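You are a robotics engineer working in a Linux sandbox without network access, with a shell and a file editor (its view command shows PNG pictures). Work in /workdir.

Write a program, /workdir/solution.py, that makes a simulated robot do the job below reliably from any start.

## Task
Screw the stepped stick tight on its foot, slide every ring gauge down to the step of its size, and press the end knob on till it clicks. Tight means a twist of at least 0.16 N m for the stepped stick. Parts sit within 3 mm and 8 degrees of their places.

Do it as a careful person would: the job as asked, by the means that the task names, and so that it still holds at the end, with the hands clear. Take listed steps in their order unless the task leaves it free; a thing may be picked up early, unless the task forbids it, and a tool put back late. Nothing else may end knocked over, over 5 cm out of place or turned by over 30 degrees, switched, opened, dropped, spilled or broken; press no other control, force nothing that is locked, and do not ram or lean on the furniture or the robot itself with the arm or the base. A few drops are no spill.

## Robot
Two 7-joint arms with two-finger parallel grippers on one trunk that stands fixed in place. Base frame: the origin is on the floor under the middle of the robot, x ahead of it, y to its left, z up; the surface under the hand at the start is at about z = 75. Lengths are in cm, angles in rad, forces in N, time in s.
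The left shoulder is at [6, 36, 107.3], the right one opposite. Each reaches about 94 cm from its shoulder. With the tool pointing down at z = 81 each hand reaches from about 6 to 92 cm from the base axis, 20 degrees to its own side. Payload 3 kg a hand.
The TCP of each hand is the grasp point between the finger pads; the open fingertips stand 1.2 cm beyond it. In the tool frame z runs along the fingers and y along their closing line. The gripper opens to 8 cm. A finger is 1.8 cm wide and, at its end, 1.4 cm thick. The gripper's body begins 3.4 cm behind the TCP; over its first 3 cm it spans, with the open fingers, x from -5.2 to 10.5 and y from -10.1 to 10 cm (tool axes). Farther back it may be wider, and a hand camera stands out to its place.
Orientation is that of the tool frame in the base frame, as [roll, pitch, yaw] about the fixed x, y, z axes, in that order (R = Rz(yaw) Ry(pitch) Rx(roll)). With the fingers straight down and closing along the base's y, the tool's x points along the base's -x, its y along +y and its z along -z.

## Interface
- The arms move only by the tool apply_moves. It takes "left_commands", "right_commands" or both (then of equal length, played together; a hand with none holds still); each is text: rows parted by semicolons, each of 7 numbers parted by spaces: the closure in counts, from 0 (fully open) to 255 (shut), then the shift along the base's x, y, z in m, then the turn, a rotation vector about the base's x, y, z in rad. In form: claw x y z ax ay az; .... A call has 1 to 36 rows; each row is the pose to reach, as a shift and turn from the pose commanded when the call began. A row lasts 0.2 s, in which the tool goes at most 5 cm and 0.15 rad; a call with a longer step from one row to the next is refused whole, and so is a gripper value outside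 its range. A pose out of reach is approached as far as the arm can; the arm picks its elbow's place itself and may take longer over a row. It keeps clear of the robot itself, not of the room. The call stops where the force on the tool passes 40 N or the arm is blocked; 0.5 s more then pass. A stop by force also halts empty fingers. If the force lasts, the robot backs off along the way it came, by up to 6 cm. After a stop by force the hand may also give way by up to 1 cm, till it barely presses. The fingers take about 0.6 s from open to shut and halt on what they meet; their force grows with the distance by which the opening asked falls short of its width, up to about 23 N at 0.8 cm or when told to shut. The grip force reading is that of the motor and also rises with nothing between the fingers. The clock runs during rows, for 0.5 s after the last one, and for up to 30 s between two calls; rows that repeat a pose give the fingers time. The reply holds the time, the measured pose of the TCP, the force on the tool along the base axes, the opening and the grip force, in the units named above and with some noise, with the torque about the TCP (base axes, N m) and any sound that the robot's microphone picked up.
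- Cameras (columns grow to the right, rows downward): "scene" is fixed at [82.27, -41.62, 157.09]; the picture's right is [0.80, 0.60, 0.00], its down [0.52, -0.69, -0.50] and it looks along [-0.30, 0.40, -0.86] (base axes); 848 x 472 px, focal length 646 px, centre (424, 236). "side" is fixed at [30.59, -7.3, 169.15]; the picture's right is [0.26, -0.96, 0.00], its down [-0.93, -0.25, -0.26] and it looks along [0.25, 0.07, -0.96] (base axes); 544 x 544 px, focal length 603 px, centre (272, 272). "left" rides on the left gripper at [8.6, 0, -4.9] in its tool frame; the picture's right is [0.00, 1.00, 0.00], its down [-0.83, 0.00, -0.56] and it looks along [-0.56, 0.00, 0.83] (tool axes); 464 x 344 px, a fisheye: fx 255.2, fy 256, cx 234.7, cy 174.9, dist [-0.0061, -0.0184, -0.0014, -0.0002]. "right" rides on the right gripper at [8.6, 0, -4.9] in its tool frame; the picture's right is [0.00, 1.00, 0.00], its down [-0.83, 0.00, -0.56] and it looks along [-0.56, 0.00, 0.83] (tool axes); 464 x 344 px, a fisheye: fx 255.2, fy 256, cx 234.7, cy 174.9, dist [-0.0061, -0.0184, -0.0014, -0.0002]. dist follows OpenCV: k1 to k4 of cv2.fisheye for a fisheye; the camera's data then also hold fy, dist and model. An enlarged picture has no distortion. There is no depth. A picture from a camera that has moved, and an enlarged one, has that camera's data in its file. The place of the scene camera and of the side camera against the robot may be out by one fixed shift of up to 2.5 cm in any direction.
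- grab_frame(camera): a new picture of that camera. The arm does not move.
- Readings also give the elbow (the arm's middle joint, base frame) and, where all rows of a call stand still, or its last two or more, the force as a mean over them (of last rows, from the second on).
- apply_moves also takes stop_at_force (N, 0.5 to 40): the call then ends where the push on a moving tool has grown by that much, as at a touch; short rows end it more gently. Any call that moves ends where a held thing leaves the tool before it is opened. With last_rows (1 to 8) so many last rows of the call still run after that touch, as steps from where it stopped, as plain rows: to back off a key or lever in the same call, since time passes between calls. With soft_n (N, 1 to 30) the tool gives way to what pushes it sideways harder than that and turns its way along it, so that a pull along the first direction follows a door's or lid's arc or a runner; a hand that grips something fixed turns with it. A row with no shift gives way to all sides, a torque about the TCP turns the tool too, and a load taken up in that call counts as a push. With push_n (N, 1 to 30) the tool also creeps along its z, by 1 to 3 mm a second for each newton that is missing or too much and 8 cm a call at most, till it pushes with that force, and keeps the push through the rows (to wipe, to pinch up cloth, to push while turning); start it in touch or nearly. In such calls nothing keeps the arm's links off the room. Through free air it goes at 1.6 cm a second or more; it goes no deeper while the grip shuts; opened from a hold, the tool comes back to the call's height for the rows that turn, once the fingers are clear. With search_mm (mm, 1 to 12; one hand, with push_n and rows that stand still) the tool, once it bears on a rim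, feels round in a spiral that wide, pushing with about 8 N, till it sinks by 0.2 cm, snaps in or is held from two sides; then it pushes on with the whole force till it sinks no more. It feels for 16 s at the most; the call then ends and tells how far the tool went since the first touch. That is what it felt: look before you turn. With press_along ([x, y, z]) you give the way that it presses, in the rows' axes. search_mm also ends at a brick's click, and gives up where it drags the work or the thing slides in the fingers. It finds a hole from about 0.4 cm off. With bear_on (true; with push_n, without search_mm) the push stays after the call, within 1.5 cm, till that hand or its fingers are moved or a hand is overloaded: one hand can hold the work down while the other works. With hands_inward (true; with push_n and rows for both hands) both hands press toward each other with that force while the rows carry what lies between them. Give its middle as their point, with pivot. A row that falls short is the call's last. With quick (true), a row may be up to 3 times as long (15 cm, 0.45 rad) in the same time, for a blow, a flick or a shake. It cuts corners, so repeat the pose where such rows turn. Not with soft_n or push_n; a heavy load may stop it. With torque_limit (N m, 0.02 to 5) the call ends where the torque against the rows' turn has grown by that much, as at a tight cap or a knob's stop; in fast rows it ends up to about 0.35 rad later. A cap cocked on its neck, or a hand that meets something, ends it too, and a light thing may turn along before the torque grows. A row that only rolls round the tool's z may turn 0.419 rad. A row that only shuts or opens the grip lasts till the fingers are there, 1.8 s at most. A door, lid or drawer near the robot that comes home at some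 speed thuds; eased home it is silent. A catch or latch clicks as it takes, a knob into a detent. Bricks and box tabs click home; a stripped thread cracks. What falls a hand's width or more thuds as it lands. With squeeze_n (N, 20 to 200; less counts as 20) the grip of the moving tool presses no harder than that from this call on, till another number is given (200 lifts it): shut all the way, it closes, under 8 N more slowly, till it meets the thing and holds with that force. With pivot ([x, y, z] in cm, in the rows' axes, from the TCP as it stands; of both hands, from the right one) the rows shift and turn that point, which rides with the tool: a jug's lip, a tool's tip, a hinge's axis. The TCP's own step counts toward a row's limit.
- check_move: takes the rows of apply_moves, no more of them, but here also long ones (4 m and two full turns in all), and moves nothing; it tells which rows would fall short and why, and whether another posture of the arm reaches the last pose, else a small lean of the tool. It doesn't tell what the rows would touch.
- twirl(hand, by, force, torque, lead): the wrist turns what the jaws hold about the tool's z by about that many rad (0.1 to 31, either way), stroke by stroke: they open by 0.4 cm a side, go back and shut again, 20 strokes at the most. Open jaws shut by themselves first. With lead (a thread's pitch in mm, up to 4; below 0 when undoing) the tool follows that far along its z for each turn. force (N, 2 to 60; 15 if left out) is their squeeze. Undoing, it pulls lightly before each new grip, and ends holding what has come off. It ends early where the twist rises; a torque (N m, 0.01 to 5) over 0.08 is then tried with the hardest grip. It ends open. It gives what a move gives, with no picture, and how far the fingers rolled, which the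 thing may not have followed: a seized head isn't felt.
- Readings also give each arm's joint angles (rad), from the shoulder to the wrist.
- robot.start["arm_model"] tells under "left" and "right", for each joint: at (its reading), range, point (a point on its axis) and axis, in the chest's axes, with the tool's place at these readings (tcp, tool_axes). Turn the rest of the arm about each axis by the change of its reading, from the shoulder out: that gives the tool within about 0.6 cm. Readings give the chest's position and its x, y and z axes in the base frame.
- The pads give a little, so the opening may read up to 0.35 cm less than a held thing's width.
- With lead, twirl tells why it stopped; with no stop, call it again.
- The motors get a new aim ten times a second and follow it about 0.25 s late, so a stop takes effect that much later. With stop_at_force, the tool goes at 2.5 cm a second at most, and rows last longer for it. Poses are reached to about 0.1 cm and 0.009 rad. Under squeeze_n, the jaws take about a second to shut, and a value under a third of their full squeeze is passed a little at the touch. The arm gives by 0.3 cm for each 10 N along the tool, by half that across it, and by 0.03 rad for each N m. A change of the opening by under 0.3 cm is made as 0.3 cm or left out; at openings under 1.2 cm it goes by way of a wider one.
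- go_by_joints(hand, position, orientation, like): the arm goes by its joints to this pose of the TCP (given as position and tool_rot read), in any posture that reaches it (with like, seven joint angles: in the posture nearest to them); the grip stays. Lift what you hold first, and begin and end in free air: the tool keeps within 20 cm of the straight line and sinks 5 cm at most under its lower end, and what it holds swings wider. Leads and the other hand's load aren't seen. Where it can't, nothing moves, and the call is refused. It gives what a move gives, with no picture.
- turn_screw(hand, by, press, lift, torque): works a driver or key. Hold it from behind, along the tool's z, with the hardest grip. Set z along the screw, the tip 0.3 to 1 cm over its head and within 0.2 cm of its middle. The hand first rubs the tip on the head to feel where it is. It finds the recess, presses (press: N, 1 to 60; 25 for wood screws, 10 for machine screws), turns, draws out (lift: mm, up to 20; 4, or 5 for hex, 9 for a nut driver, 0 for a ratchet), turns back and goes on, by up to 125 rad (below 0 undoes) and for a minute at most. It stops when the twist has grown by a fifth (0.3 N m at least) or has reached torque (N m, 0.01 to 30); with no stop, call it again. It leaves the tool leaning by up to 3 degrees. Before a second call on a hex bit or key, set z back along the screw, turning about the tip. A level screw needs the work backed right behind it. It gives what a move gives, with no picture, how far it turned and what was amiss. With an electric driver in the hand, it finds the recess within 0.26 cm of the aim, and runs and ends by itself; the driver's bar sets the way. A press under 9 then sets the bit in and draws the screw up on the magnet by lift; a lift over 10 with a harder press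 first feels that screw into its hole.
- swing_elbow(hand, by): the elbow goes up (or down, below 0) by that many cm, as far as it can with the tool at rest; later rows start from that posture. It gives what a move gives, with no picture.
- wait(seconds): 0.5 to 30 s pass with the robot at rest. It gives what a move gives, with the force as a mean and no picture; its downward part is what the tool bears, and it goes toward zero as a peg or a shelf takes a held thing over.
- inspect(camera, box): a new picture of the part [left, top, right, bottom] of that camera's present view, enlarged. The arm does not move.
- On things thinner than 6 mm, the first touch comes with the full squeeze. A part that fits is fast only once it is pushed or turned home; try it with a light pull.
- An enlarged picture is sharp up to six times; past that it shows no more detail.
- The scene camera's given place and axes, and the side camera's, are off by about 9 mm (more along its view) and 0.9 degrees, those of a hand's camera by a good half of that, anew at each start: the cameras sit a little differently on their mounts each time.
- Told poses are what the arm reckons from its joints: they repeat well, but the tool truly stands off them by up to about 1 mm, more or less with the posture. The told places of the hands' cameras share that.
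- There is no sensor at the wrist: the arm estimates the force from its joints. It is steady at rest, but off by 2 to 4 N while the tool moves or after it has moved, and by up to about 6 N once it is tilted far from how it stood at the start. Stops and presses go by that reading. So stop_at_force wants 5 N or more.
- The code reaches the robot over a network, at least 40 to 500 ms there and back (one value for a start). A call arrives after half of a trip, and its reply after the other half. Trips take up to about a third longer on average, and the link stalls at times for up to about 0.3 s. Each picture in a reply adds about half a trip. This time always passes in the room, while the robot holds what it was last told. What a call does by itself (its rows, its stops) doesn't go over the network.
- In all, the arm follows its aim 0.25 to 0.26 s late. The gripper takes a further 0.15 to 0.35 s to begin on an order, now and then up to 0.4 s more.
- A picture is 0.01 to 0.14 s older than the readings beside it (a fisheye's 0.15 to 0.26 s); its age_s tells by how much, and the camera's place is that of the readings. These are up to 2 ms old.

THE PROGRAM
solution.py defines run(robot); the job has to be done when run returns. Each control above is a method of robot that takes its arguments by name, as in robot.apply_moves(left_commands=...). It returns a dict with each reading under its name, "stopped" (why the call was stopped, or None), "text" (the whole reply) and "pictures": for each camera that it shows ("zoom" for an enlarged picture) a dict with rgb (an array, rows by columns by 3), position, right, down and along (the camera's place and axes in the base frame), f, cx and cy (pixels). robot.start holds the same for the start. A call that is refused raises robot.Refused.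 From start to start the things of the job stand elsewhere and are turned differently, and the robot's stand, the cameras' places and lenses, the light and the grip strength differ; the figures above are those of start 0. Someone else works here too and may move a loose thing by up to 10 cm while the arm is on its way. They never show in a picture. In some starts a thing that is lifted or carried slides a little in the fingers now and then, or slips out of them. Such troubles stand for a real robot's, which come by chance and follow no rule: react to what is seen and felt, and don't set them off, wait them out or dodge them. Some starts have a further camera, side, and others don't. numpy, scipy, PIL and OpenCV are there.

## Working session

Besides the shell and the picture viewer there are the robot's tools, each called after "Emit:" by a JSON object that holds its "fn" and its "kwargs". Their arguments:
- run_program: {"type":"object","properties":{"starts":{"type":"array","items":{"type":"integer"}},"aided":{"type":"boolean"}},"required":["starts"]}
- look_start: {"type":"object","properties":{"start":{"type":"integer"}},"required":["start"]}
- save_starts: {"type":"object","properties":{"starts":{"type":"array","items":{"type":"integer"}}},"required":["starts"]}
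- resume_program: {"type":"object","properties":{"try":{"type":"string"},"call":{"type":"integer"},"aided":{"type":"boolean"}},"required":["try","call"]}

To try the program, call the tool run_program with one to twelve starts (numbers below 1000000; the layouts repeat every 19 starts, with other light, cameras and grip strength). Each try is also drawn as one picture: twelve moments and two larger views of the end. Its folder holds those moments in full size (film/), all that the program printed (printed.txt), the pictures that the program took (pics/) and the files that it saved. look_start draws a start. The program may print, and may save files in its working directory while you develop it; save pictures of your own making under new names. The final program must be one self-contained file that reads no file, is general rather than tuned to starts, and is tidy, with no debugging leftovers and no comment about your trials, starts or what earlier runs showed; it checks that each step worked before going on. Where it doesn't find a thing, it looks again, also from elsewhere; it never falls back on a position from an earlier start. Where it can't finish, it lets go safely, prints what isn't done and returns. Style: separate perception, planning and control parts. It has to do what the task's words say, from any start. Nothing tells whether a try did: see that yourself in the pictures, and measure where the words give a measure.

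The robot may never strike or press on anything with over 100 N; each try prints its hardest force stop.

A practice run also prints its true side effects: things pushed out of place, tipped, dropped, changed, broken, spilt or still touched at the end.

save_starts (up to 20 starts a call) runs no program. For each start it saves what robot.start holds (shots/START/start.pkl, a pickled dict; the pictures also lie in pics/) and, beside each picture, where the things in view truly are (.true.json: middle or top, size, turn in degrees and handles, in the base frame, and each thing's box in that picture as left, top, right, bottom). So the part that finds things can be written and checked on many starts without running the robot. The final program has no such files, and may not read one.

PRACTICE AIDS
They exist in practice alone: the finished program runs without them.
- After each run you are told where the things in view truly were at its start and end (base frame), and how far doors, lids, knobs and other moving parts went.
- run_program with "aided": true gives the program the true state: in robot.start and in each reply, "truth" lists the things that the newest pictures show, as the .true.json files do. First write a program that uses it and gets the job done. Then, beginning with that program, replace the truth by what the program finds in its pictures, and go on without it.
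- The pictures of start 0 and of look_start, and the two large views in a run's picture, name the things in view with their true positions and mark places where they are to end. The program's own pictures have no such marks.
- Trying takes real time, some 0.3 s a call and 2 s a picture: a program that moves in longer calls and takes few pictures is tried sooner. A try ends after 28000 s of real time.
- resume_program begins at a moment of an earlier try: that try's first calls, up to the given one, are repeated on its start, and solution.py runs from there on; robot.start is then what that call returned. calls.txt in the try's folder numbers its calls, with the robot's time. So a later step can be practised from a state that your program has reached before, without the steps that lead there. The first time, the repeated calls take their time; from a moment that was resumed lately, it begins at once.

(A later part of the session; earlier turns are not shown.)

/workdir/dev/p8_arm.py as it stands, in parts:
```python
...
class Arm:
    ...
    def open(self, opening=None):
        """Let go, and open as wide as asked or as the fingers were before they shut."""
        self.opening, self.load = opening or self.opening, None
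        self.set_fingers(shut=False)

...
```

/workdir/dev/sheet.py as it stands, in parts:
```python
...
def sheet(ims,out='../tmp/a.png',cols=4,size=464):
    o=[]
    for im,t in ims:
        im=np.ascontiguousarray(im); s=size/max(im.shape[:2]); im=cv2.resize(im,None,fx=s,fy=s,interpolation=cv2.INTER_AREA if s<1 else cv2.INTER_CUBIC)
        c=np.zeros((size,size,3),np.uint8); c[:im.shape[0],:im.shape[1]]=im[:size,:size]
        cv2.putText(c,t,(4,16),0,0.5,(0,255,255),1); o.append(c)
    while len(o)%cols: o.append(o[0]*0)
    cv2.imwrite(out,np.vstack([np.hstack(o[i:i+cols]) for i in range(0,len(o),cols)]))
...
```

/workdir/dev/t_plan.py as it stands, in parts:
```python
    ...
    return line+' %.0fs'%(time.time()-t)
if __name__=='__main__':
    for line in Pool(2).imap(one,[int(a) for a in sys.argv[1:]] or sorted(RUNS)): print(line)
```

```bash
cd /workdir/dev; cat p9_job.py; cat wrap.py
```

```text
# ======================================================================================================
# The job
# ======================================================================================================

STATIONS = [(58, 19, 115), (52, 8, 113), (64, 27, 116)]
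NUDGES = [(0, 0, 0), (0, 0, 0), (0.14, 0, 0), (-0.14, 0, 0), (0, 0.14, 0), (0, -0.14, 0)]
MOST_SETBACKS_IN_A_ROW, MOST_STEPS = 8, 90


class Job:
    """The state of the work, and its steps. A step may end early, when it has only made room for itself."""

    def __init__(self, robot):
        self.arms = [Arm(robot, "left"), Arm(robot, "right")]
        self.scene, self.shunned, self.cleared = None, [], set()
        self.calibrated = self.up_to_date = self.tight = self.clicked = False
        self.setbacks = 0

    # ---- Moving about --------------------------------------------------------------------------------

    def reach(self, arm, goal, beyond=()):
        """Take an arm to a pose over all that is in the way, if it can go there and on along a further path."""
        unknown = np.full(Relief.grid.shape, LEAFLET_TOP + 6, np.float32)
        relief = self.scene.relief() if self.scene else Relief(unknown)
        for path in routes(arm.pose, goal, relief, hand_cloud(round(arm.width, 1), arm.load)):
            if arm.kinematics.along(arm.joints, [*path, *beyond]) is None:
                continue
            if goal is not arm.parking:
                for other in self.arms:
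                    if other is not arm:
                        self.park(other)
            if arm.can_follow([*path, *beyond]):
                arm.follow(path)
                return True
        return False

    def go(self, arm, goals, then_down=0.0):
        """Take an arm to the first of these poses that it can reach and go down from."""
        if not any(self.reach(arm, goal, poses_between(goal, goal.shifted(-then_down * UP))) for goal in goals):
            raise Setback(f"the {arm.hand} arm finds no way")

    def park(self, arm):
        if not arm.parked:
            self.go(arm, [arm.parking])
            arm.lift_elbow()
            arm.parked = True

    def working_first(self):
        return sorted(self.arms, key=lambda arm: arm.parked)

    # ---- Looking -------------------------------------------------------------------------------------

    def photograph(self, arm):
        """Pictures from a station above the table: those that cover it, and close-ups of all that may be a part."""
        x, y, z = STATIONS[max(self.setbacks - 1, 0) % len(STATIONS)]
        below = np.array([x, arm.side * y, TABLE])
        self.go(arm, [Pose(below + (z - TABLE) * UP, tool_axes(0.0, np.radians(24)))])
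        arm.set_fingers(shut=True)
        wide = arm.picture_of(below, 50)
        arm.mount.cast = colour_cast(wide)
        covering = [wide, *(arm.picture_of(below + (ahead, left, 0), 15) for ahead in (-10, 19) for left in (-14, 14))]
        overview = Overview(covering)
        foot = self.scene.foot if self.calibrated else guess_foot([overview])
        sought = LOOSE[len(self.scene.stand):] if self.calibrated else LOOSE
        roughs = [rough for shape in sought for rough in guess(overview, shape, foot)] if foot else []
        close_ups = [arm.picture_of(rough.middle, rough.shape.length / 2 + 2.5) for rough in roughs]
        arm.open()
        return covering, close_ups

    def calibrate(self):
        """Find the errors of both hands' cameras and the foot's exact place, from views of the foot."""
        places = {}
        for arm in self.working_first():
            views = []
            for pose in calibration_views(self.scene, arm):
                if self.reach(arm, pose):
                    arm.rest()
                    views.append(arm.picture_of(self.scene.foot.at(1.0), 7.0))
            foot, share = fit_part(self.scene.foot, views, (1.5, 1.0, *CLOSE_IN[:5], 0.08), (1, 1, 0, 0, 0),
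                                   mount=arm.mount)
            if len(views) < 3 or share < 0.4:
                raise Setback(f"the {arm.hand} camera does not show the foot well")
            self.scene.foot, places[arm] = foot, foot.origin
        self.scene.foot = Part(FOOT, np.mean(list(places.values()), axis=0), UP)
        for arm, place in places.items():
            arm.mount.offset = self.scene.foot.origin - place
        self.calibrated = True

    def survey(self):
        """Look over the whole table and find everything anew."""
        if self.calibrated:
            self.recheck_stand()
        stations = [self.photograph(arm) for arm in self.working_first()]
        if not self.calibrated:
            self.scene = rough_scene(stations)
            if not self.scene:
                raise Setback("the foot is not to be seen")
            self.calibrate()
        self.scene = read_scene(stations, self.scene.foot, self.scene.stand)
        self.up_to_date = True

    def view_stand(self):
        """A picture of the stand from the side."""
        arm = self.working_first()[0]
        self.go(arm, side_views(self.scene, arm))
        arm.open(max(arm.opening, 4.0))
        return arm.picture_of(self.scene.foot.at(9.0), 7.5)

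    def recheck_stand(self):
        """After a setback the stick may have fallen off the stud, or a part may have dropped into its place."""
        scene = self.scene
        scene.stand = scene.stand or [scene.place_of(STICK)]
        view = self.view_stand()
        if not self.tight and stick_on_foot(view, scene) is None:
            scene.stand = []
        elif self.tight and len(scene.stand) < len(LOOSE):
            shape = LOOSE[len(scene.stand)]
            if height_on_stick(view, shape, scene.stand[0]) is not None:
                scene.stand.append(scene.place_of(shape))

    def look_again(self, arm, part):
        """A close look at a loose part, which may have been moved."""
        view = arm.picture_of(part.middle, part.shape.length / 2 + 1.6)
        seen, share = find_again(part, view, self.scene.parts(part.shape))
        if share < least_share(part.shape):
            raise Setback(f"the {part.shape.name} is not where it was")
        self.scene.loose[part.shape] = seen
        return seen

    # ---- Taking and setting down ---------------------------------------------------------------------

    def loose(self, shape):
        if shape not in self.scene.loose:
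            raise Setback(f"the {shape.name} is not to be seen")
        return self.scene.loose[shape]

    def grasps(self, part, **wishes):
        return plan_grasps(self.scene, self.arms, part, shunned=self.shunned, **wishes)[:16]

    def take(self, grasps):
        """Take a part by the first grasp in reach. Gives that grasp, or None if a close look calls for a new plan."""
        for grasp in grasps:
            above = grasp.pose.shifted((3.5 + 0.6 * grasp.part.shape.length) * UP)
            if self.reach(grasp.arm, above, poses_between(above, grasp.pose)):
                break
        else:
            self.shunned += grasps[:1]
            raise Setback("no grasp is in reach")
        arm = grasp.arm
        arm.open(grasp.opening)
        part = self.look_again(arm, grasp.part)
        shift = (part.frame.to_world(grasp.part.frame.to_local(grasp.pose.p)) - grasp.pose.p
                 if part.shape is STICK and part.lies else part.middle - grasp.part.middle) * (1, 1, 0)
        if np.linalg.norm(shift) > 0.35:
            return None
        grasp = replace(grasp, part=part, pose=grasp.pose.shifted(shift))
        self.shunned.append(grasp)
        arm.go_straight(grasp.pose.shifted(2.0 * UP), step=1.5)
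        if arm.go_straight(grasp.pose, step=0.3, touch=6) and arm.pose.p[2] > grasp.pose.p[2] + 0.3:
            raise Setback(f"the hand met something on its way to the {part.shape.name}")
        arm.grip(grasp.width)
        self.shunned.pop()
        arm.load = as_held(self.scene.loose.pop(part.shape), arm.pose)
        return replace(grasp, pose=arm.pose)

    def set_down(self, arm):
        """Lay what an arm holds on a free spot."""
        poses = plan_setting_down(self.scene, arm, arm.load, arm.opening)
        self.go(arm, [pose.shifted(2.0 * UP) for pose in poses], then_down=2.0)
        arm.rise(-2.0, step=0.3, touch=6)
        part = at_rest(arm.load.carried_by(arm.pose))
        arm.open()
        arm.rise(3.5 + 0.6 * part.shape.length, step=1.5)
        self.look_again(arm, part)

    def put_aside(self, part):
        """Move a part to a free spot; if it is hemmed in, the nearest neighbour that isn't."""
        def distance(other):
            points = other.frame.to_world(other.shape.sparse_surface)
            return 0.0 if other is part else np.linalg.norm(points - part.middle, axis=1).min()

        for other in sorted(self.scene.loose.values(), key=distance):
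            grip = STICK_BALANCE if other.shape is STICK and other.lies else None
            grasps = self.grasps(other, grip=grip) if distance(other) < 10 else []
            if grasps:
                grasp = self.take(grasps)
                if grasp:
                    grasp.arm.rise(2.0, step=0.7)
                    self.set_down(grasp.arm)
                return
        raise Setback(f"the hand has no room to take the {part.shape.name}")

    def aim(self, arm, gap, nudge):
        """Bring what an arm holds in line with the stand, a gap over it, by what its camera shows of both."""
        scene, shape = self.scene, arm.load.shape
        top = scene.stand[0] if scene.stand else scene.foot
        target = scene.place_of(shape).at(entry_height(scene, shape) + gap)
        for _ in range(4):
            arm.rest()
            held = arm.load.carried_by(arm.pose)
            views = ([arm.picture_of(held.at(8.0), 4.5), arm.picture_of(held.origin, 5.5)] if shape is STICK
                     else [arm.picture_of(held.at(-gap / 2), 3.2)])
            held, share = find_in_hand(held, views)
            if share < least_share(shape) / 2:
                raise Setback(f"the {shape.name} does not show in the hand")
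            arm.load = as_held(held, arm.pose)
            seen = target + axis_as_seen(top, views, [held, *scene.stand[1:]]) + nudge
            axes = turn_onto(held.axis, UP) @ arm.pose.R
            arm.go_straight(Pose(seen - axes @ arm.load.origin, axes), step=0.5)
            if np.linalg.norm((seen - held.origin)[:2]) < 0.25 and held.tilt < (0.02 if shape is STICK else 0.1):
                return

    def insert(self, arm, within):
        """Lower what an arm holds onto the stand, till it is in its place or has gone in to within a height of it."""
        scene, shape = self.scene, arm.load.shape
        entry = entry_height(scene, shape)
        self.go(arm, plan_hovering(scene, arm, arm.load, arm.opening, 1.8), then_down=entry + 1.8)
        for nudge in NUDGES:
            self.aim(arm, 1.2, nudge)
            over, lowest = plan_lowering(scene, arm.pose, arm.load, arm.opening)
            if shape.bore:
                arm.rise(max(lowest, 0.08) - over, step=0.4, touch=8)
            else:
                arm.rise(-over, step=0.15, touch=6)
            over = plan_lowering(scene, arm.pose, arm.load, arm.opening)[0]
            if over < within:
                return
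            arm.rise(entry + 1.2 - over, step=1.0)
        raise Setback(f"the {shape.name} does not go on")

    # ---- The steps -----------------------------------------------------------------------------------

    def in_the_way(self):
        """A part that must leave the foot's side while the hand can still get there, or None."""
        scene = self.scene
        built = replace(scene, stand=[scene.place_of(STICK)], loose={})
        near = sorted((part for part in scene.loose.values() if part.shape is not STICK and scene.off_foot(part) < 14),
                      key=scene.off_foot)
        for part in near:
            if part.shape in self.cleared:
                continue
            grasps = plan_grasps(built, self.arms, part, best_tilt(part.shape))[:8]
            if scene.off_foot(part) < 7.0 or not any(g.cost < 3.2 and can_be_seated(built, g) for g in grasps):
                return part
            self.cleared.add(part.shape)
        return near[0] if near and not plan_tightening(scene, self.arms) else None

    def mount_stick(self):
        """Stand the stick on the foot's stud."""
        scene, stick, obstacle = self.scene, self.loose(STICK), self.in_the_way()
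        grasps = [] if obstacle else [grasp for grasp in self.grasps(stick) if can_be_erected(scene, grasp)]
        if not grasps:
            return self.put_aside(obstacle or stick)
        grasp = self.take(grasps)
        if not grasp:
            return
        arm = grasp.arm
        if stick.lies:
            hinge = arm.load.at(np.mean(STICK.grip))
            arm.follow(erecting_path(grasp))
            arm.load = Part(STICK, arm.pose.to_world(hinge) - np.mean(STICK.grip) * UP, UP).seen_from(arm.pose)
        arm.rise(2.0, step=0.7)
        self.insert(arm, within=0.8)
        arm.open()
        scene.stand.append(scene.place_of(STICK))

    def screw_stick(self):
        """Spin the stick down its thread by the top step, then tighten it by the collar."""
        scene, arm = self.scene, self.working_first()[0]
        rise = stick_on_foot(self.view_stand(), scene)
        if rise is None:
            raise Setback("the stick does not stand on the foot")
        grip = scene.place_of(STICK).at(rise + np.mean(STICK.grip) + 0.3)
        self.go(arm, [Pose(grip + 3.5 * UP, tool_axes(heading * arm.side, 0.0)) for heading in (0.5, 1.5, 2.5)], 4.0)
        arm.open(3.0)
        arm.rise(-3.5, step=0.5, touch=6)
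        angle = 2 * np.pi * (10 * max(rise, 0) / THREAD_PITCH_MM + 1.3)
        for _ in range(2):
            arm.twirl(angle / 2)
        arm.open()
        rise = stick_on_foot(self.view_stand(), scene)
        if rise is None or rise > 0.15:
            raise Setback("the stick is not down on the foot")
        self.tighten_collar()

    def tighten_collar(self):
        """Turn the collar with the hardest grip till the fingers slip on it, which takes well over the twist asked."""
        for arm, stroke in plan_tightening(self.scene, self.arms):
            above = stroke[0].shifted((STICK.length + 1.0) * UP)
            if self.reach(arm, above, [*poses_between(above, stroke[0]), *stroke]):
                break
        else:
            raise Setback("the collar is out of reach")
        stick = self.scene.stand[0]
        arm.open(COLLAR_OPENING)
        if arm.go_straight(stroke[0], step=0.5, touch=8) and arm.pose.p[2] > stroke[0].p[2] + 0.3:
            raise Setback("the hand met something on its way to the collar")
        before = None
        for _ in range(10):
            arm.go_straight(stroke[0])
            arm.rest()
            view = arm.picture_of(stick.at(4.0), 3.0)
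            if before and not has_turned(before, view, stick):
                self.tight = True
                return
            before = view
            arm.grip(2 * STICK.radius)
            arm.follow(stroke[1:])
            arm.open()
            arm.follow(stroke[::-1])
        raise Setback("the stick goes on turning")

    def fetch(self, shape):
        """Take a ring or the knob so that it can go to its place. Gives the arm, or None if room was made instead."""
        part = self.loose(shape)
        grasps = [grasp for grasp in self.grasps(part, tilt=best_tilt(shape)) if can_be_seated(self.scene, grasp)]
        grasp = self.take(grasps) if grasps else self.put_aside(part)
        if grasp:
            grasp.arm.rise(2.0, step=0.7)
            return grasp.arm
        return None

    def check_seated(self, shape):
        height = height_on_stick(self.view_stand(), shape, self.scene.stand[0])
        if height is None or abs(height - shape.seat) > 0.25:
            raise Setback(f"the {shape.name} is not in its place")
        self.scene.stand.append(self.scene.place_of(shape))

    def slide_on_ring(self, ring):
        arm = self.fetch(ring)
        if arm:
            self.insert(arm, within=entry_height(self.scene, ring) - 0.7)
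            arm.open()
            self.check_seated(ring)

    def put_on_knob(self):
        arm = self.fetch(KNOB)
        if arm:
            self.insert(arm, within=0.45)
            for _ in range(4):
                self.clicked = self.clicked or arm.heard_click
                if not self.clicked:
                    arm.rise(-0.25, step=0.13)
            self.clicked = self.clicked or arm.heard_click
            arm.open()
            self.check_seated(KNOB)

    def press_knob(self):
        """Press on the knob's top with the shut fingers."""
        arm, top = self.working_first()[0], self.scene.place_of(KNOB).at(KNOB.length + 1.2)
        self.go(arm, [Pose(top + 2.0 * UP, tool_axes(heading * arm.side, 0.0)) for heading in (0.0, 1.5, 3.0)], 2.0)
        arm.set_fingers(shut=True)
        arm.rise(-3.2, step=0.12, touch=28)
        self.clicked = arm.heard_click
        arm.rise(4.0, step=1.0)
        arm.open()
        if not self.clicked:
            raise Setback("the knob does not click")

    # ---- The course of the work ----------------------------------------------------------------------

    def remaining(self):
        """What isn't done yet, in its order: the words for each step, and the step."""
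        placed = len(self.scene.stand) if self.scene else 0
        steps = [(placed < 1, "standing the stepped stick on its foot", self.mount_stick),
                 (not self.tight, "screwing the stepped stick tight", self.screw_stick),
                 *((placed <= k, f"sliding down the {ring.name}", functools.partial(self.slide_on_ring, ring))
                   for k, ring in enumerate(RINGS, 1)),
                 (placed < len(LOOSE), "putting on the end knob", self.put_on_knob),
                 (not self.clicked, "pressing the end knob till it clicks", self.press_knob)]
        return [(words, step) for left, words, step in steps if left]

    def let_go(self, arm):
        """Free the hand without dropping anything, and lift it clear."""
        arm.rest()
        if arm.load and arm.width > 0.5:
            with contextlib.suppress(Setback):
                self.set_down(arm)
        if arm.load and arm.width > 0.5:
            arm.rise(TABLE - arm.pose.p[2], step=0.5, touch=6)
        arm.open()
        arm.rise(max(TABLE + 22 - arm.pose.p[2], 0.0), step=2.0)

    def recover(self):
        self.up_to_date = False
        for arm in self.arms:
            if not arm.parked:
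                with contextlib.suppress(Setback):
                    self.let_go(arm)

    def work(self):
        fewest_left = len(self.remaining())
        for _ in range(MOST_STEPS):
            if not self.remaining() or self.setbacks >= MOST_SETBACKS_IN_A_ROW:
                return
            try:
                step = self.remaining()[0][1] if self.up_to_date else self.survey
                step()
            except Setback as setback:
                print(f"Setback: {setback}.")
                self.setbacks += 1
                self.recover()
            if len(self.remaining()) < fewest_left:
                fewest_left, self.setbacks = len(self.remaining()), 0

    def finish(self):
        """Bring both hands clear and say how the work stands."""
        if self.remaining():
            self.recover()
        for arm in self.arms:
            with contextlib.suppress(Setback):
                self.park(arm)
        left = ", ".join(words for words, _ in self.remaining())
        print(f"Not done: {left}." if left else "Done: the stick is tight, the rings are on their steps, the knob clicked.")


def run(robot):
    job = Job(robot)
    try:
        job.work()
    finally:
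        job.finish()


# ---- dev wrapper (not part of the final program)
import pickle as _pk, time as _tm, sys as _sys, traceback as _tb
_run=run
def run(robot):
    LOG=[]; T={t['name']:t for t in robot.start.get('truth',[]) or []}; NOW=[0.0]; N=[0]; ELB={'left':[],'right':[]}; EV=[]
    np.set_printoptions(precision=2,suppress=True,linewidth=250)
    def say(*a): print('%5.0f #%d'%(NOW[0],N[0]),*a)
    class R:
        Refused=robot.Refused; start=robot.start
        def __getattr__(s,n):
            def f(**k):
                r=getattr(robot,n)(**k); N[0]+=1
                if 't' in r:
                    NOW[0]=r['t']
                    for h in ELB: ELB[h].append(r[h+'_elbow'])
                for t in r.get('truth',[]) or []: T[t['name']]=t
                for cam,p in (r.get('pictures') or {}).items():
                    fr=_sys._getframe(3); tag=fr.f_code.co_name
                    if tag[0]=='<': tag=fr.f_back.f_code.co_name
                    LOG.append(dict({a:b for a,b in p.items() if a!='rgb'},png=cv2.imencode('.jpg',p['rgb'][:,:,::-1],[1,97])[1],cam=k.get('camera'),tag=tag,t=NOW[0],truth=r.get('truth')))
                ex=[l for l in r['text'].split('\n') if l.startswith('heard')]
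                if n=='twirl': ex=[l for l in r['text'].split('\n') if not l.startswith(('t:','left_','right_','chest'))]
                if (r.get('stopped') and 'as much as' not in r['stopped']) or ex: say('   ',n,r.get('stopped'),ex)
                return r
            return f
    g=globals()
    def err(p):
        t=T.get(p.shape.name)
        return '' if t is None or 'truth' not in robot.start else ' err%s tilt %.0f/%s'%(p.middle-t['centre'],np.degrees(p.tilt),t['tilt'])
    def hook(name,show):
        f=g[name]
        def w(*a,**k):
            r=f(*a,**k); EV.append((name,len(LOG),NOW[0],[(x.shape.name,x.origin,x.axis) for x in (*a,*(r if isinstance(r,tuple) else ())) if isinstance(x,Part)],{h.hand:(h.mount.error,h.mount.offset,h.mount.cast) for h in JOB[0].arms}))
            say('  ',name,'p%d'%(len(LOG)-1),show(r,*a)); return r
        g[name]=w
    mv=lambda r,p,*a:'%s %.2f moved%s tilt %.1f%s'%(p.shape.name[:6],r[1],r[0].origin-p.origin,np.degrees(r[0].tilt),err(r[0]))
    hook('find_again',mv); hook('find_in_hand',mv); hook('axis_as_seen',lambda r,*a:r)
    hook('stick_on_foot',lambda r,*a:r); hook('height_on_stick',lambda r,v,s,*a:(s.name[:6],None if r is None else round(float(r-s.seat),2)))
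    hook('has_turned',lambda r,a,b,s:(r,round(float(unit(ink_on_stick(a,s).ravel())@unit(ink_on_stick(b,s).ravel())),2)))
    hook('read_scene',lambda r,*a:'foot %s '%r.foot.origin+'; '.join('%s %s %.0f'%(s.name[:4],p.middle.round(1),np.degrees(p.tilt)) for s,p in r.loose.items())+' MISSING %s'%[s.name for s in LOOSE[len(r.stand):] if s not in r.loose])
    JOB=[None]
    def meth(cls,name,before=None,after=None):
        f=getattr(cls,name)
        def w(self,*a,**k):
            if cls is Job: JOB[0]=self
            if before: say(name,before(self,*a,**k))
            r=f(self,*a,**k)
            if after: say('  ',name,after(self,r,*a,**k))
            return r
        setattr(cls,name,w)
    for n in ('survey','mount_stick','screw_stick','tighten_collar','put_on_knob','press_knob','recover'): meth(Job,n,lambda s:'')
    meth(Job,'slide_on_ring',lambda s,r:r.name); meth(Job,'put_aside',lambda s,p:p.shape.name)
    meth(Job,'calibrate',after=lambda s,r:[(a.mount.error,a.mount.offset) for a in s.arms])
    meth(Job,'take',after=lambda s,r,gs:r and '%s h%.0f t%.0f c%.1f w%.2f z%.2f'%(r.arm.hand,np.degrees(r.pose.swing_and_twist()[1]),np.degrees(held_tilt(r.held)),r.cost,r.arm.width,r.pose.p[2]))
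    f0=Arm.rise
    def rise(self,height,step=3.0,touch=None):
        z=self.pose.p[2]; r=f0(self,height,step,touch)
        if touch or -0.3<height<0: say('     down %.2f of %.2f'%(z-self.pose.p[2],-height),'TOUCH' if r else '','F',self.reading('force'),'' if not self.load or not JOB[0].scene else 'over %.2f'%(self.pose.to_world(self.load.origin)[2]-JOB[0].scene.place_of(self.load.shape).origin[2]))
        return r
    Arm.rise=rise
    try: _run(R())
    except Exception: _tb.print_exc(file=_sys.stdout)
    finally:
        _pk.dump(dict(log=LOG,ev=EV,start={k:v for k,v in robot.start.items()}),open('log.pkl','wb'))
        E={h:np.array(v) for h,v in ELB.items()}
        say('END pics',len(LOG),'cpu %.0f'%_tm.process_time(),'elbow ymax %.0f ymin %.0f zmin %.0f'%(E['left'][:,1].max(),E['right'][:,1].min(),min(e[:,2].min() for e in E.values())))
```

```bash
cd /workdir; ls runs | tail -8; ls runs/023_start19; cat runs/023_start19/printed.txt | cut -c1-260 | head -150
```

```text
022_start3
022_start4
022_start5
022_start7
022_start8
022_start9
023_start19
023_start4
calls.txt
film
film.png
log.pkl
pics
printed.txt
solution.py
    0 #0 survey 
  126 #106    calibrate [(array([ 0.01, -0.29, -0.37, -0.  , -0.  , -0.01]), array([-0.03, -0.06,  0.  ])), (array([-0.05,  0.02,  0.51, -0.01, -0.01,  0.  ]), array([0.03, 0.06, 0.  ]))]
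  126 #106    read_scene p48 foot [65.46 -3.52 75.  ] step [67.2 21.9 76.6] 90; blue [ 50.4 -13.8  75.4] 0; oran [49.7  3.5 75.4] 0; gree [ 74.  -21.5  75.4] 11; purp [59.5  3.8 75.5] 8; yell [ 74.6 -12.6  75.4] 0; red  [67.7  1.2 76. ] 42; teal [57.2 -5.3 75.
  126 #106 mount_stick 
  126 #106 put_aside red ring gauge
  148 #110    find_again p49 red ri 0.76 moved[-0.03 -0.05  0.02] tilt 46.0 err[0.02 0.02 0.04] tilt 46/46
  154 #113    take left h-100 t-12 c3.0 w1.87 z77.23
  162 #117      down 2.01 of 2.00  F [-0.3  0.   2.5] over -11.24
  165 #120    find_again p50 red ri 0.93 moved[-0.03  0.11  0.  ] tilt 0.0 err[-0.01 -0.05  0.05] tilt 0/0
  165 #120 mount_stick 
  178 #125    find_again p51 steppe 0.54 moved[ 0.01 -0.    0.  ] tilt 90.0 err[-0.07 -0.02  0.05] tilt 90/91
  184 #128    take left h24 t-90 c0.2 w1.09 z77.35
  196 #135    find_in_hand p53 steppe 0.71 moved[ 0.2  -0.03 -0.18] tilt 1.6 err[ 0.01 -0.    0.01] tilt 2/2
  196 #135    axis_as_seen p53 [0.03 0.02 0.  ]
  199 #139    find_in_hand p55 steppe 0.71 moved[ 0.02 -0.   -0.03] tilt 0.3 err[-0.01  0.03  0.03] tilt 0/0
  199 #139    axis_as_seen p55 [0.04 0.03 0.  ]
  204 #141      down 1.71 of 2.29 TOUCH F [ 0.6 -2.2 -0.7] over 0.58
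  206 #142 screw_stick 
  213 #146    stick_on_foot p56 0.5625098756177067
  222 #150      down 3.51 of 3.50  F [ 1.4 -0.4  1.2] 
  284 #151     twirl None ['fingers rolled: 17.279', 'strokes: 7']
  344 #152     twirl None ['fingers rolled: 15.708', 'strokes: 6']
  354 #157    stick_on_foot p57 0.04364760624686426
  354 #157 tighten_collar 
  383 #171    has_turned p59 (np.True_, 0.37)
Setback: the fingers shut to 4.0 cm instead of 3.4 cm.
  389 #172 recover 
  395 #175 survey 
  402 #179    stick_on_foot p60 0.027286656740812987
  441 #224    read_scene p92 foot [65.46 -3.52 75.  ] blue [ 50.4 -13.8  75.4] 0; oran [49.7  3.5 75.4] 0; gree [ 74.  -21.6  75.4] 0; purp [59.5  3.8 75.5] 2; yell [ 74.7 -12.6  75.5] 12; red  [51.  -2.9 75.4] 0; teal [57.2 -5.3 75.4] 0; end  [71.9  8.6 76. ]
  441 #224 screw_stick 
  457 #228    stick_on_foot p93 -0.041446181014890726
  466 #232      down 3.45 of 3.50  F [ 1.8 -0.2 -1. ] 
  478 #233     twirl None ['fingers rolled: 4.084', 'strokes: 2']
  505 #234     twirl None ['fingers rolled: 4.084', 'strokes: 3']
  518 #240    stick_on_foot p94 -0.04527159954976412
  518 #240 tighten_collar 
  560 #258    has_turned p96 (np.False_, 0.97)
  560 #258 slide_on_ring blue ring gauge
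  579 #265    find_again p97 blue r 0.60 moved[0.08 0.   0.  ] tilt 0.0 err[-0.05 -0.04  0.05] tilt 0/0
  584 #268    take right h-30 t38 c1.5 w2.86 z76.50
  590 #273    find_in_hand p98 blue r 0.68 moved[-0.19 -0.09 -0.17] tilt 1.6 err[-0.1   0.02 -0.23] tilt 2/0
  590 #273    axis_as_seen p98 [ 0.02 -0.01  0.  ]
  598 #275      down 11.76 of 11.70  F [-0.1 -0.7 -0.2] over 1.58
  606 #280    height_on_stick p99 ('blue r', -0.22)
  606 #280 slide_on_ring orange ring gauge
  629 #289    find_again p100 orange 0.75 moved[ 0.1 -0.   0. ] tilt 0.0 err[-0.04  0.02  0.05] tilt 0/0
  634 #292    take left h10 t38 c1.7 w2.68 z76.53
  640 #297    find_in_hand p101 orange 0.63 moved[-0.17  0.08 -0.33] tilt 1.8 err[-0.19  0.03 -0.28] tilt 2/0
  640 #297    axis_as_seen p101 [0.01 0.01 0.  ]
  647 #299      down 8.91 of 11.65 TOUCH F [-0.2  0.1  1.6] over 2.82
  655 #304    height_on_stick p102 ('orange', 0.23)
  655 #304 slide_on_ring green ring gauge
  677 #313    find_again p103 green  0.92 moved[-0.12  0.02  0.  ] tilt 0.0 err[ 0.03 -0.05  0.05] tilt 0/0
  683 #316    take right h-10 t32 c1.7 w2.42 z76.46
  690 #321    find_in_hand p104 green  0.73 moved[-0.17 -0.08 -0.54] tilt 3.0 err[-0.18  0.   -0.18] tilt 3/0
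  690 #321    axis_as_seen p104 [0.   0.01 0.  ]
  697 #323      down 8.73 of 8.97  F [-1.7 -0.2  2.2] over 1.34
  705 #328    height_on_stick p105 ('green ', 0.23)
  705 #328 slide_on_ring purple ring gauge
Setback: the right arm finds no way.
  705 #328 recover 
  710 #331 survey 
  714 #335    height_on_stick p106 ('purple', None)
Setback: the right arm finds no way.
  714 #335 recover 
  719 #338 survey 
  723 #342    height_on_stick p107 ('purple', None)
Setback: the right arm finds no way.
  723 #342 recover 
  728 #345 survey 
  732 #349    height_on_stick p108 ('purple', None)
  771 #392    read_scene p138 foot [65.46 -3.52 75.  ] purp [59.5  3.8 75.5] 6; yell [ 74.6 -12.6  75.4] 0; red  [50.9 -2.9 75.6] 8; teal [57.1 -5.3 75.5] 8; end  [72.   8.6 76. ] 0 MISSING []
  771 #392 slide_on_ring purple ring gauge
  786 #396    find_again p139 purple 0.78 moved[ 0.12 -0.04 -0.  ] tilt 1.8 err[-0.04 -0.03  0.13] tilt 2/0
  791 #399    take left h1 t34 c1.4 w2.26 z76.56
  798 #404    find_in_hand p140 purple 0.67 moved[-0.16  0.13 -0.34] tilt 0.9 err[-0.12 -0.   -0.24] tilt 1/2
  798 #404    axis_as_seen p140 [-0.02 -0.01  0.  ]
  804 #406      down 7.23 of 7.28  F [0.6 1.9 5.3] over 1.27
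  811 #411    height_on_stick p141 ('purple', 0.13)
  811 #411 slide_on_ring yellow ring gauge
  821 #415    find_again p142 yellow 0.80 moved[ 0.01 -0.08  0.  ] tilt 0.0 err[-0.1   0.01  0.05] tilt 0/0
  827 #418    take left h-10 t32 c3.0 w2.08 z76.56
  833 #423    find_in_hand p143 yellow 0.73 moved[-0.16  0.02 -0.18] tilt 2.8 err[-0.21  0.09 -0.23] tilt 3/0
  833 #423    axis_as_seen p143 [-0.02  0.02  0.  ]
  838 #425      down 5.49 of 6.77 TOUCH F [ 0.4  0.8 -2.2] over 1.36
  846 #430    height_on_stick p144 ('yellow', 0.03)
  846 #430 slide_on_ring red ring gauge
  853 #434    find_again p145 red ri 0.64 moved[ 0.03 -0.02 -0.  ] tilt 8.1 err[-0.06 -0.02  0.17] tilt 8/0
  858 #437    take left h8 t40 c1.6 w1.85 z76.60
  864 #442    find_in_hand p146 red ri 0.66 moved[-0.07  0.1  -0.36] tilt 5.6 err[-0.11  0.09 -0.29] tilt 6/8
  864 #442    axis_as_seen p146 [-0.01  0.02  0.  ]
  869 #444      down 4.00 of 5.23 TOUCH F [0.  1.3 1.2] over 1.31
  877 #449    height_on_stick p147 ('red ri', 0.08)
  877 #449 slide_on_ring teal ring gauge
  884 #453    find_again p148 teal r 0.61 moved[ 0.1  -0.03 -0.  ] tilt 5.8 err[ 0.02 -0.04  0.15] tilt 6/0
  889 #456    take left h14 t38 c2.1 w1.66 z76.51
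  896 #461    find_in_hand p149 teal r 0.73 moved[-0.14  0.13 -0.38] tilt 3.7 err[-0.19  0.06 -0.28] tilt 4/6
  896 #461    axis_as_seen p149 [-0.04 -0.01  0.  ]
  899 #463      down 2.36 of 3.58 TOUCH F [ 0.  -0.1  1.5] over 1.30
  907 #468    height_on_stick p150 ('teal r', 0.03)
  907 #468 put_on_knob 
  914 #472    find_again p151 end kn 0.85 moved[-0.02 -0.05  0.  ] tilt 0.0 err[-0.06  0.01  0.05] tilt 0/0
  920 #475    take left h-20 t12 c0.5 w1.79 z76.41
  924 #478     apply_moves stopped in row 9 (left hand): the held thing left the tool; the commanded pose is now the measured one ['heard: thud']
Setback: the left arm was stopped: stopped in row 9 (left hand): the held thing left the tool; the commanded pose is now the measured one.
  924 #478 recover 
  928 #481 survey 
  946 #487    height_on_stick p152 ('end kn', 1.58)
  989 #512    read_scene p162 foot [65.46 -3.52 75.  ]  MISSING []
  989 #512 press_knob 
 1006 #516      down 3.04 of 3.20  F [ 0.5 -0.8  1.7] 
Setback: the knob does not click.
 1009 #518 recover 
 1013 #521 survey 
 1069 #551    read_scene p173 foot [65.46 -3.52 75.  ]  MISSING []
 1069 #551 press_knob 
 1084 #555      down 2.91 of 3.20  F [-1.1  0.8  5.1] 
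Setback: the knob does not click.
 1088 #557 recover 
 1091 #560 survey 
Setback: the left arm finds no way.
 1107 #565 recover 
 1112 #568 survey 
 1160 #597    read_scene p185 foot [65.46 -3.52 75.  ]  MISSING []
 1160 #597 press_knob 
 1174 #601      down 2.99 of 3.20  F [-0.2 -1.3  1.5] 
Setback: the knob does not click.
 1178 #603 recover 
 1182 #606 survey 
 1241 #636    read_scene p196 foot [65.46 -3.52 75.  ]  MISSING []
 1241 #636 press_knob 
 1256 #640      down 2.92 of 3.20  F [-3.7  0.4  7. ] 
Setback: the knob does not click.
 1259 #642 recover 
 1262 #645 survey 
Setback: the left arm finds no way.
 1278 #650 recover 
 1283 #653 survey 
 1331 #682    read_scene p208 foot [65.46 -3.52 75.  ]  MISSING []
 1331 #682 press_knob 
 1346 #686      down 3.05 of 3.20  F [-0.7 -2.4  1.9] 
Setback: the knob does not click.
 1349 #688 recover 
 1353 #691 survey 
 1412 #721    read_scene p219 foot [65.46 -3.52 75.  ]  MISSING []
 1412 #721 press_knob 
 1427 #725      down 2.90 of 3.20  F [-2.5 -0.5  7.7] 
Setback: the knob does not click.
 1430 #727 recover 
```

View /workdir/runs/023_start19/film.png

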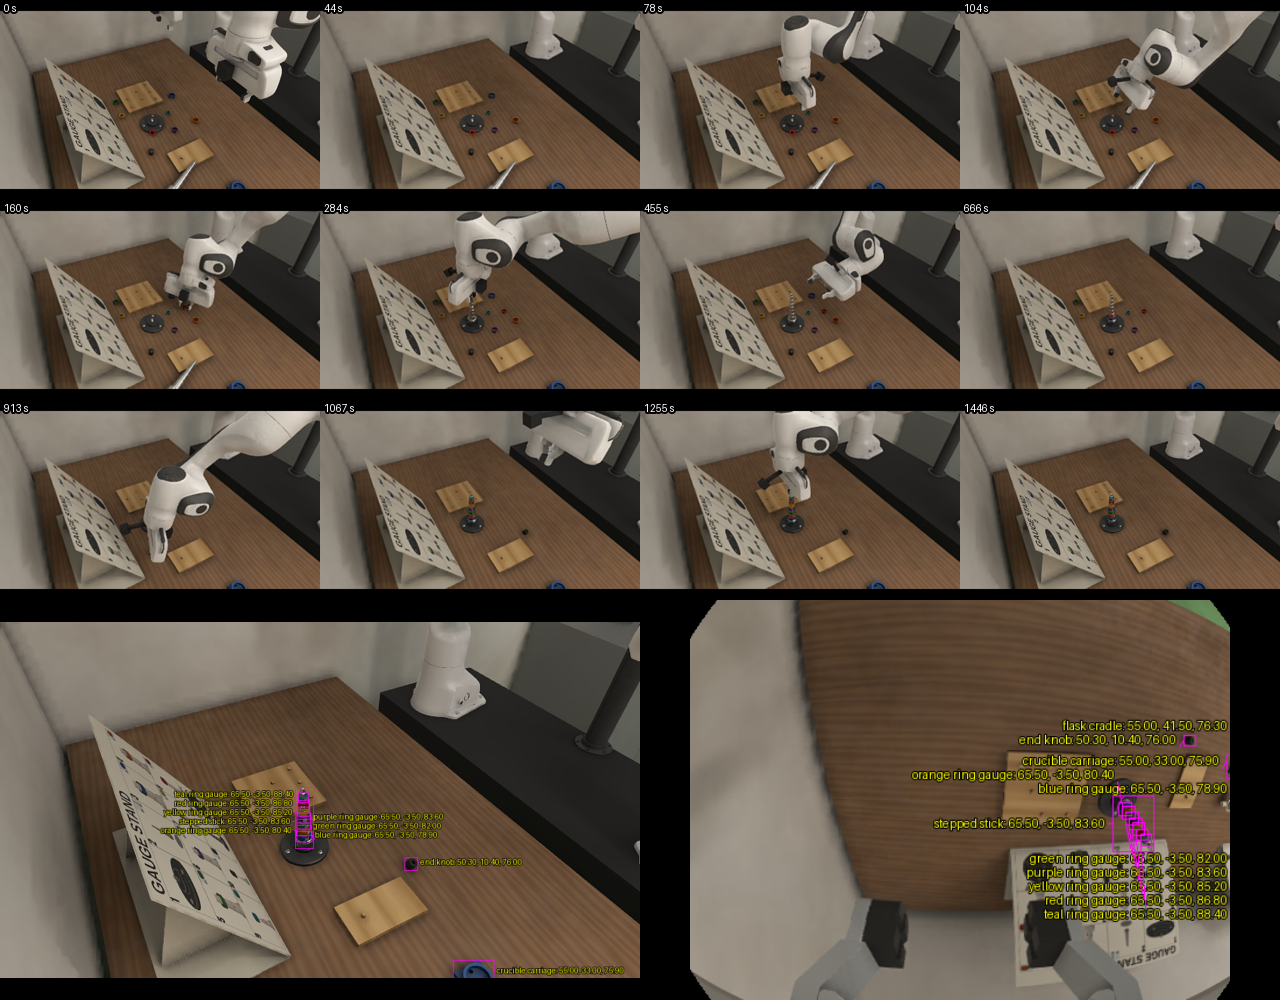

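```bash
cd /workdir/dev; cat > sheet2.py <<'E'
import pickle,cv2,numpy as np,sys
def load(run):
    d=pickle.load(open(f'/workdir/runs/{run}/log.pkl','rb')); return d
def img(p): return cv2.imdecode(p['png'],1)
if __name__=='__main__':
    d=load(sys.argv[1]); idx=[int(a) for a in sys.argv[3:]]
    size=int(sys.argv[2]); ims=[]
    for i in idx:
        im=img(d['log'][i]); s=size/max(im.shape[:2]); im=cv2.resize(im,None,fx=s,fy=s,interpolation=cv2.INTER_AREA)
        c=np.zeros((size,size,3),np.uint8); c[:im.shape[0],:im.shape[1]]=im
        cv2.putText(c,'p%d %s'%(i,d['log'][i]['tag']),(4,14),0,0.5,(0,255,255),1); ims.append(c)
    n=max(1,1500//size)
    while len(ims)%n and len(ims)>n: ims.append(np.zeros_like(ims[0]))
    cv2.imwrite('/workdir/tmp/sheet.png',np.vstack([np.hstack(ims[k:k+n]) for k in range(0,len(ims),n)]))
E
python3 sheet2.py 023_start19 500 99 102 105 141 150 152; python3 -c "
from sheet2 import *
d=load('023_start19'); print(img(d['log'][99]).shape, d['log'][99]['f'])"
```

```text
(464, 464, 3) 570.3
```

View /workdir/tmp/sheet.png

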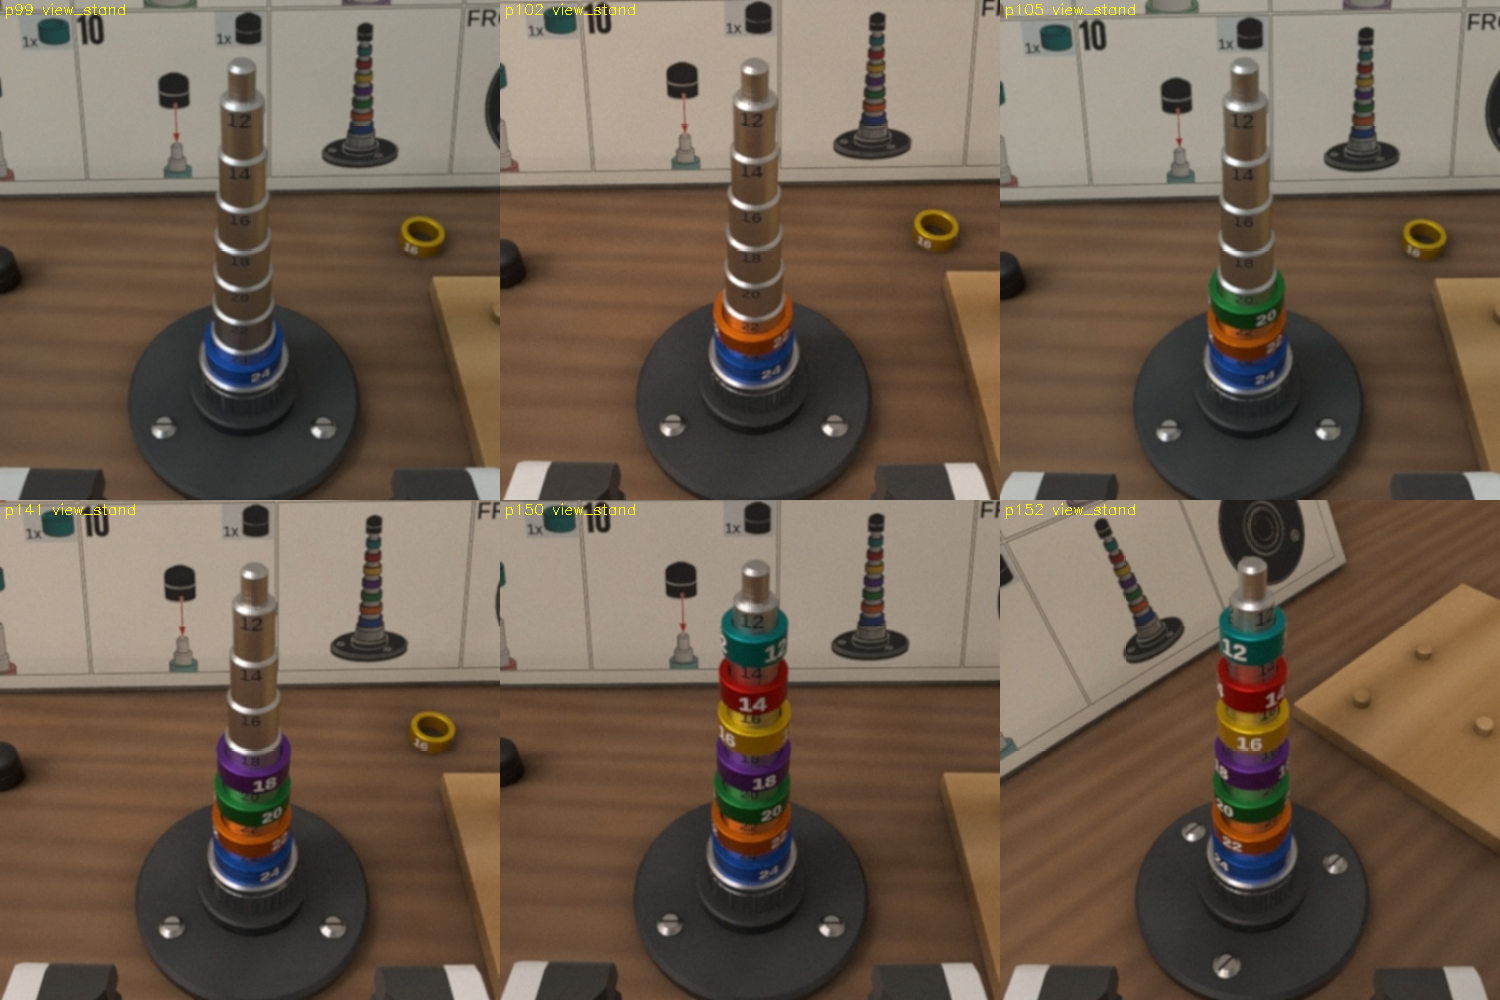

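```bash
cd /workdir; sed -n 322,336p runs/023_start19/calls.txt | cut -c1-330; echo; sed -n 168,174p runs/023_start19/calls.txt | cut -c1-400; echo; cat all.txt | cut -c1-420 | head -60
```

```text
322 691.1 s apply_moves
323 696.6 s apply_moves
324 698.6 s apply_moves
325 699.3 s check_move
326 703.5 s apply_moves
327 704.8 s apply_moves
328 705.0 s inspect
329 707.1 s wait
330 708.3 s apply_moves
331 710.2 s apply_moves
332 710.7 s check_move
333 713.0 s apply_moves
334 714.3 s apply_moves
335 714.4 s inspect
336 715.9 s wait

168 380.4 s apply_moves
169 381.4 s apply_moves
170 382.6 s wait
171 382.7 s inspect
172 388.9 s apply_moves
173 390.0 s wait
174 392.1 s apply_moves

== 0 [66.15, 12.83, 102.3] [56.74, -40.39, 101.08] [-0.01, -0.01, 107.31] ['scene', 'right', 'left', 'side'] [ 82.27 -41.62 157.09] 646.0 (472, 848, 3) (344, 464, 3) 255.2
    blue ring gauge [50.5, -13.8, 75.4] [3.0, 3.0, 0.9] -95.0 0 [75.0, 75.9]
    orange ring gauge [49.8, 3.5, 75.4] [2.8, 2.8, 0.9] -21.0 0 [75.0, 75.9]
    green ring gauge [73.9, -21.5, 75.4] [2.6, 2.6, 0.9] -85.0 0 [75.0, 75.9]
    purple ring gauge [59.6, 3.8, 75.4] [2.4, 2.4, 0.9] -52.0 0 [75.0, 75.9]
    yellow ring gauge [74.7, -12.7, 75.4] [2.2, 2.2, 0.9] 111.0 0 [75.0, 75.9]
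    red ring gauge [67.7, 1.1, 76.0] [2.0, 2.0, 0.9] -16.0 46 [74.8, 77.2]
    teal ring gauge [57.2, -5.3, 75.4] [1.8, 1.8, 0.9] 13.0 0 [75.0, 75.9]
    stepped stick [67.3, 21.9, 76.6] [3.4, 3.4, 13.9] 115.0 91 [74.2, 79.1]
    end knob [72.0, 8.5, 75.9] [1.9, 1.9, 1.9] 79.0 0 [75.0, 76.9]
    stick board [60.7, 15.8, 76.0] [8.0, 14.0, 2.0] -90.0 0 [75.0, 77.0]
    crucible [64.6, 33.3, 76.8] [6.3, 4.8, 3.7] -80.0 0 [75.0, 78.7]
    gauge board [63.5, -20.5, 75.8] [16.0, 16.0, 1.6] -90.0 0 [75.0, 76.6]
    gauge leaflet [87.9, -4.7, 88.3] [42.0, 19.3, 26.5] -89.0 0 [75.0, 101.5]
    crucible carriage [55.0, 33.0, 75.9] [4.8, 4.8, 1.8] -93.0 0 [75.0, 76.8]
    plaster flask [64.5, 42.0, 78.3] [5.5, 5.0, 5.0] -90.0 1 [75.8, 80.9]
    flask chock [64.5, 42.0, 76.2] [4.4, 5.2, 2.4] -90.0 0 [75.0, 77.4]
== 1 [57.11, 26.38, 102.0] [48.55, -21.61, 105.57] [-0.01, 0.0, 107.3] ['scene', 'right', 'left', 'side'] [ 72.5   66.79 133.54] 572.8 (472, 848, 3) (344, 464, 3) 255.2
    blue ring gauge [69.0, 5.2, 76.4] [3.0, 3.0, 0.9] -167.0 6 [75.8, 77.0]
    orange ring gauge [49.8, 16.7, 75.4] [2.8, 2.8, 0.9] -151.0 0 [75.0, 75.9]
    green ring gauge [76.4, 19.1, 75.4] [2.6, 2.6, 0.9] -10.0 0 [75.0, 75.9]
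    purple ring gauge [76.3, -9.0, 75.4] [2.4, 2.4, 0.9] -153.0 0 [75.0, 75.9]
    yellow ring gauge [79.6, -19.8, 75.4] [2.2, 2.2, 0.9] -141.0 0 [75.0, 75.9]
    red ring gauge [77.4, 13.6, 75.4] [2.0, 2.0, 0.9] 155.0 0 [75.0, 75.9]
    teal ring gauge [65.2, -25.5, 75.4] [1.8, 1.8, 0.9] -172.0 0 [75.0, 75.9]
    stepped stick [62.1, 12.2, 76.2] [3.4, 3.4, 13.9] -85.0 96 [73.5, 78.9]
    end knob [50.2, 29.9, 75.9] [1.9, 1.9, 1.9] 27.0 0 [75.0, 76.9]
    stick board [63.5, 23.5, 76.0] [8.0, 14.0, 2.0] -90.0 0 [75.0, 77.0]
    crucible carriage [55.0, 43.0, 75.9] [4.8, 4.8, 1.8] -93.0 0 [75.0, 76.8]
    crucible [64.6, 43.3, 76.8] [6.3, 4.8, 3.7] -80.0 0 [75.0, 78.7]
    gauge board [63.5, -10.5, 75.8] [16.0, 16.0, 1.6] -90.0 0 [75.0, 76.6]
    plaster flask [64.5, 52.0, 78.3] [5.5, 5.0, 5.0] -90.0 1 [75.8, 80.9]
    flask cradle [55.0, 51.5, 76.3] [4.8, 5.2, 2.7] -86.0 0 [75.0, 77.7]
    flask chock [64.5, 52.0, 76.2] [4.4, 5.2, 2.4] -90.0 0 [75.0, 77.4]
== 2 [60.4, 12.04, 103.11] [59.93, -31.05, 109.14] [-0.0, -0.0, 107.29] ['scene', 'right', 'left', 'side'] [ 19.22  77.29 161.39] 648.4 (472, 848, 3) (344, 464, 3) 255.2
    blue ring gauge [48.9, 3.9, 75.4] [3.0, 3.0, 0.9] -106.0 0 [75.0, 75.9]
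    orange ring gauge [63.9, -21.1, 76.4] [2.8, 2.8, 0.9] 163.0 0 [76.0, 76.9]
    green ring gauge [58.3, -31.8, 75.4] [2.6, 2.6, 0.9] -121.0 0 [75.0, 75.9]
    purple ring gauge [70.2, -12.3, 75.4] [2.4, 2.4, 0.9] 136.0 0 [75.0, 75.9]
    yellow ring gauge [70.7, -19.9, 75.4] [2.2, 2.2, 0.9] 144.0 0 [75.0, 75.9]
    red ring gauge [38.9, -13.5, 75.4] [2.0, 2.0, 0.9] -41.0 0 [75.0, 75.9]
    teal ring gauge [69.7, 7.3, 75.4] [1.8, 1.8, 0.9] 27.0 0 [75.0, 75.9]
    stepped stick [72.0, 3.5, 76.2] [3.4, 3.4, 13.9] 97.0 96 [73.6, 78.8]
    end knob [65.9, 3.7, 75.9] [1.9, 1.9, 1.9] -160.0 0 [75.0, 76.9]
    stick board [58.5, 13.5, 76.0] [8.0, 14.0, 2.0] -90.0 0 [75.0, 77.0]
    crucible [59.6, 33.3, 76.8] [6.3, 4.8, 3.7] -80.0 0 [75.0, 78.7]
    gauge leaflet [87.0, 0.6, 88.3] [42.0, 19.3, 26.5] -89.0 0 [75.0, 101.5]
    crucible carriage [50.0, 33.0, 75.9] [4.8, 4.8, 1.8] -93.0 0 [75.0, 76.8]
    gauge board [57.3, -17.3, 75.8] [16.0, 16.0, 1.6] -80.0 0 [75.0, 76.6]
    plaster flask [59.5, 42.0, 78.3] [5.5, 5.0, 5.0] -90.0 1 [75.8, 80.9]
    flask chock [59.5, 42.0, 76.2] [4.4, 5.2, 2.4] -90.0 0 [75.0, 77.4]
== 3 [55.53, 19.5, 109.69] [47.41, -22.72, 109.21] [-0.0, -0.02, 107.3] ['scene', 'right', 'left', 'side'] [ 78.84 -36.77 160.29] 580.0 (472, 848, 3) (344, 464, 3) 255.2
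    blue ring gauge [65.6, 1.0, 76.0] [3.0, 3.0, 0.9] -89.0 21 [75.0, 76.9]
    orange ring gauge [50.6, 6.8, 75.4] [2.8, 2.8, 0.9] 139.0 0 [75.0, 75.9]
    green ring gauge [74.0, -10.3, 75.4] [2.6, 2.6, 0.9] 50.0 0 [75.0, 75.9]
    purple ring gauge [70.8, -23.0, 75.4] [2.4, 2.4, 0.9] -9.0 0 [75.0, 75.9]
    yellow ring gauge [45.8, -22.4, 75.4] [2.2, 2.2, 0.9] -166.0 0 [75.0, 75.9]
    red ring gauge [62.3, -14.6, 76.4] [2.0, 2.0, 0.9] -27.0 0 [76.0, 76.9]
    teal ring gauge [44.6, -4.5, 75.4] [1.8, 1.8, 0.9] -148.0 0 [75.0, 75.9]
    stepped stick [69.2, 14.0, 76.7] [3.4, 3.4, 13.9] -29.0 101 [73.5, 79.9]
```

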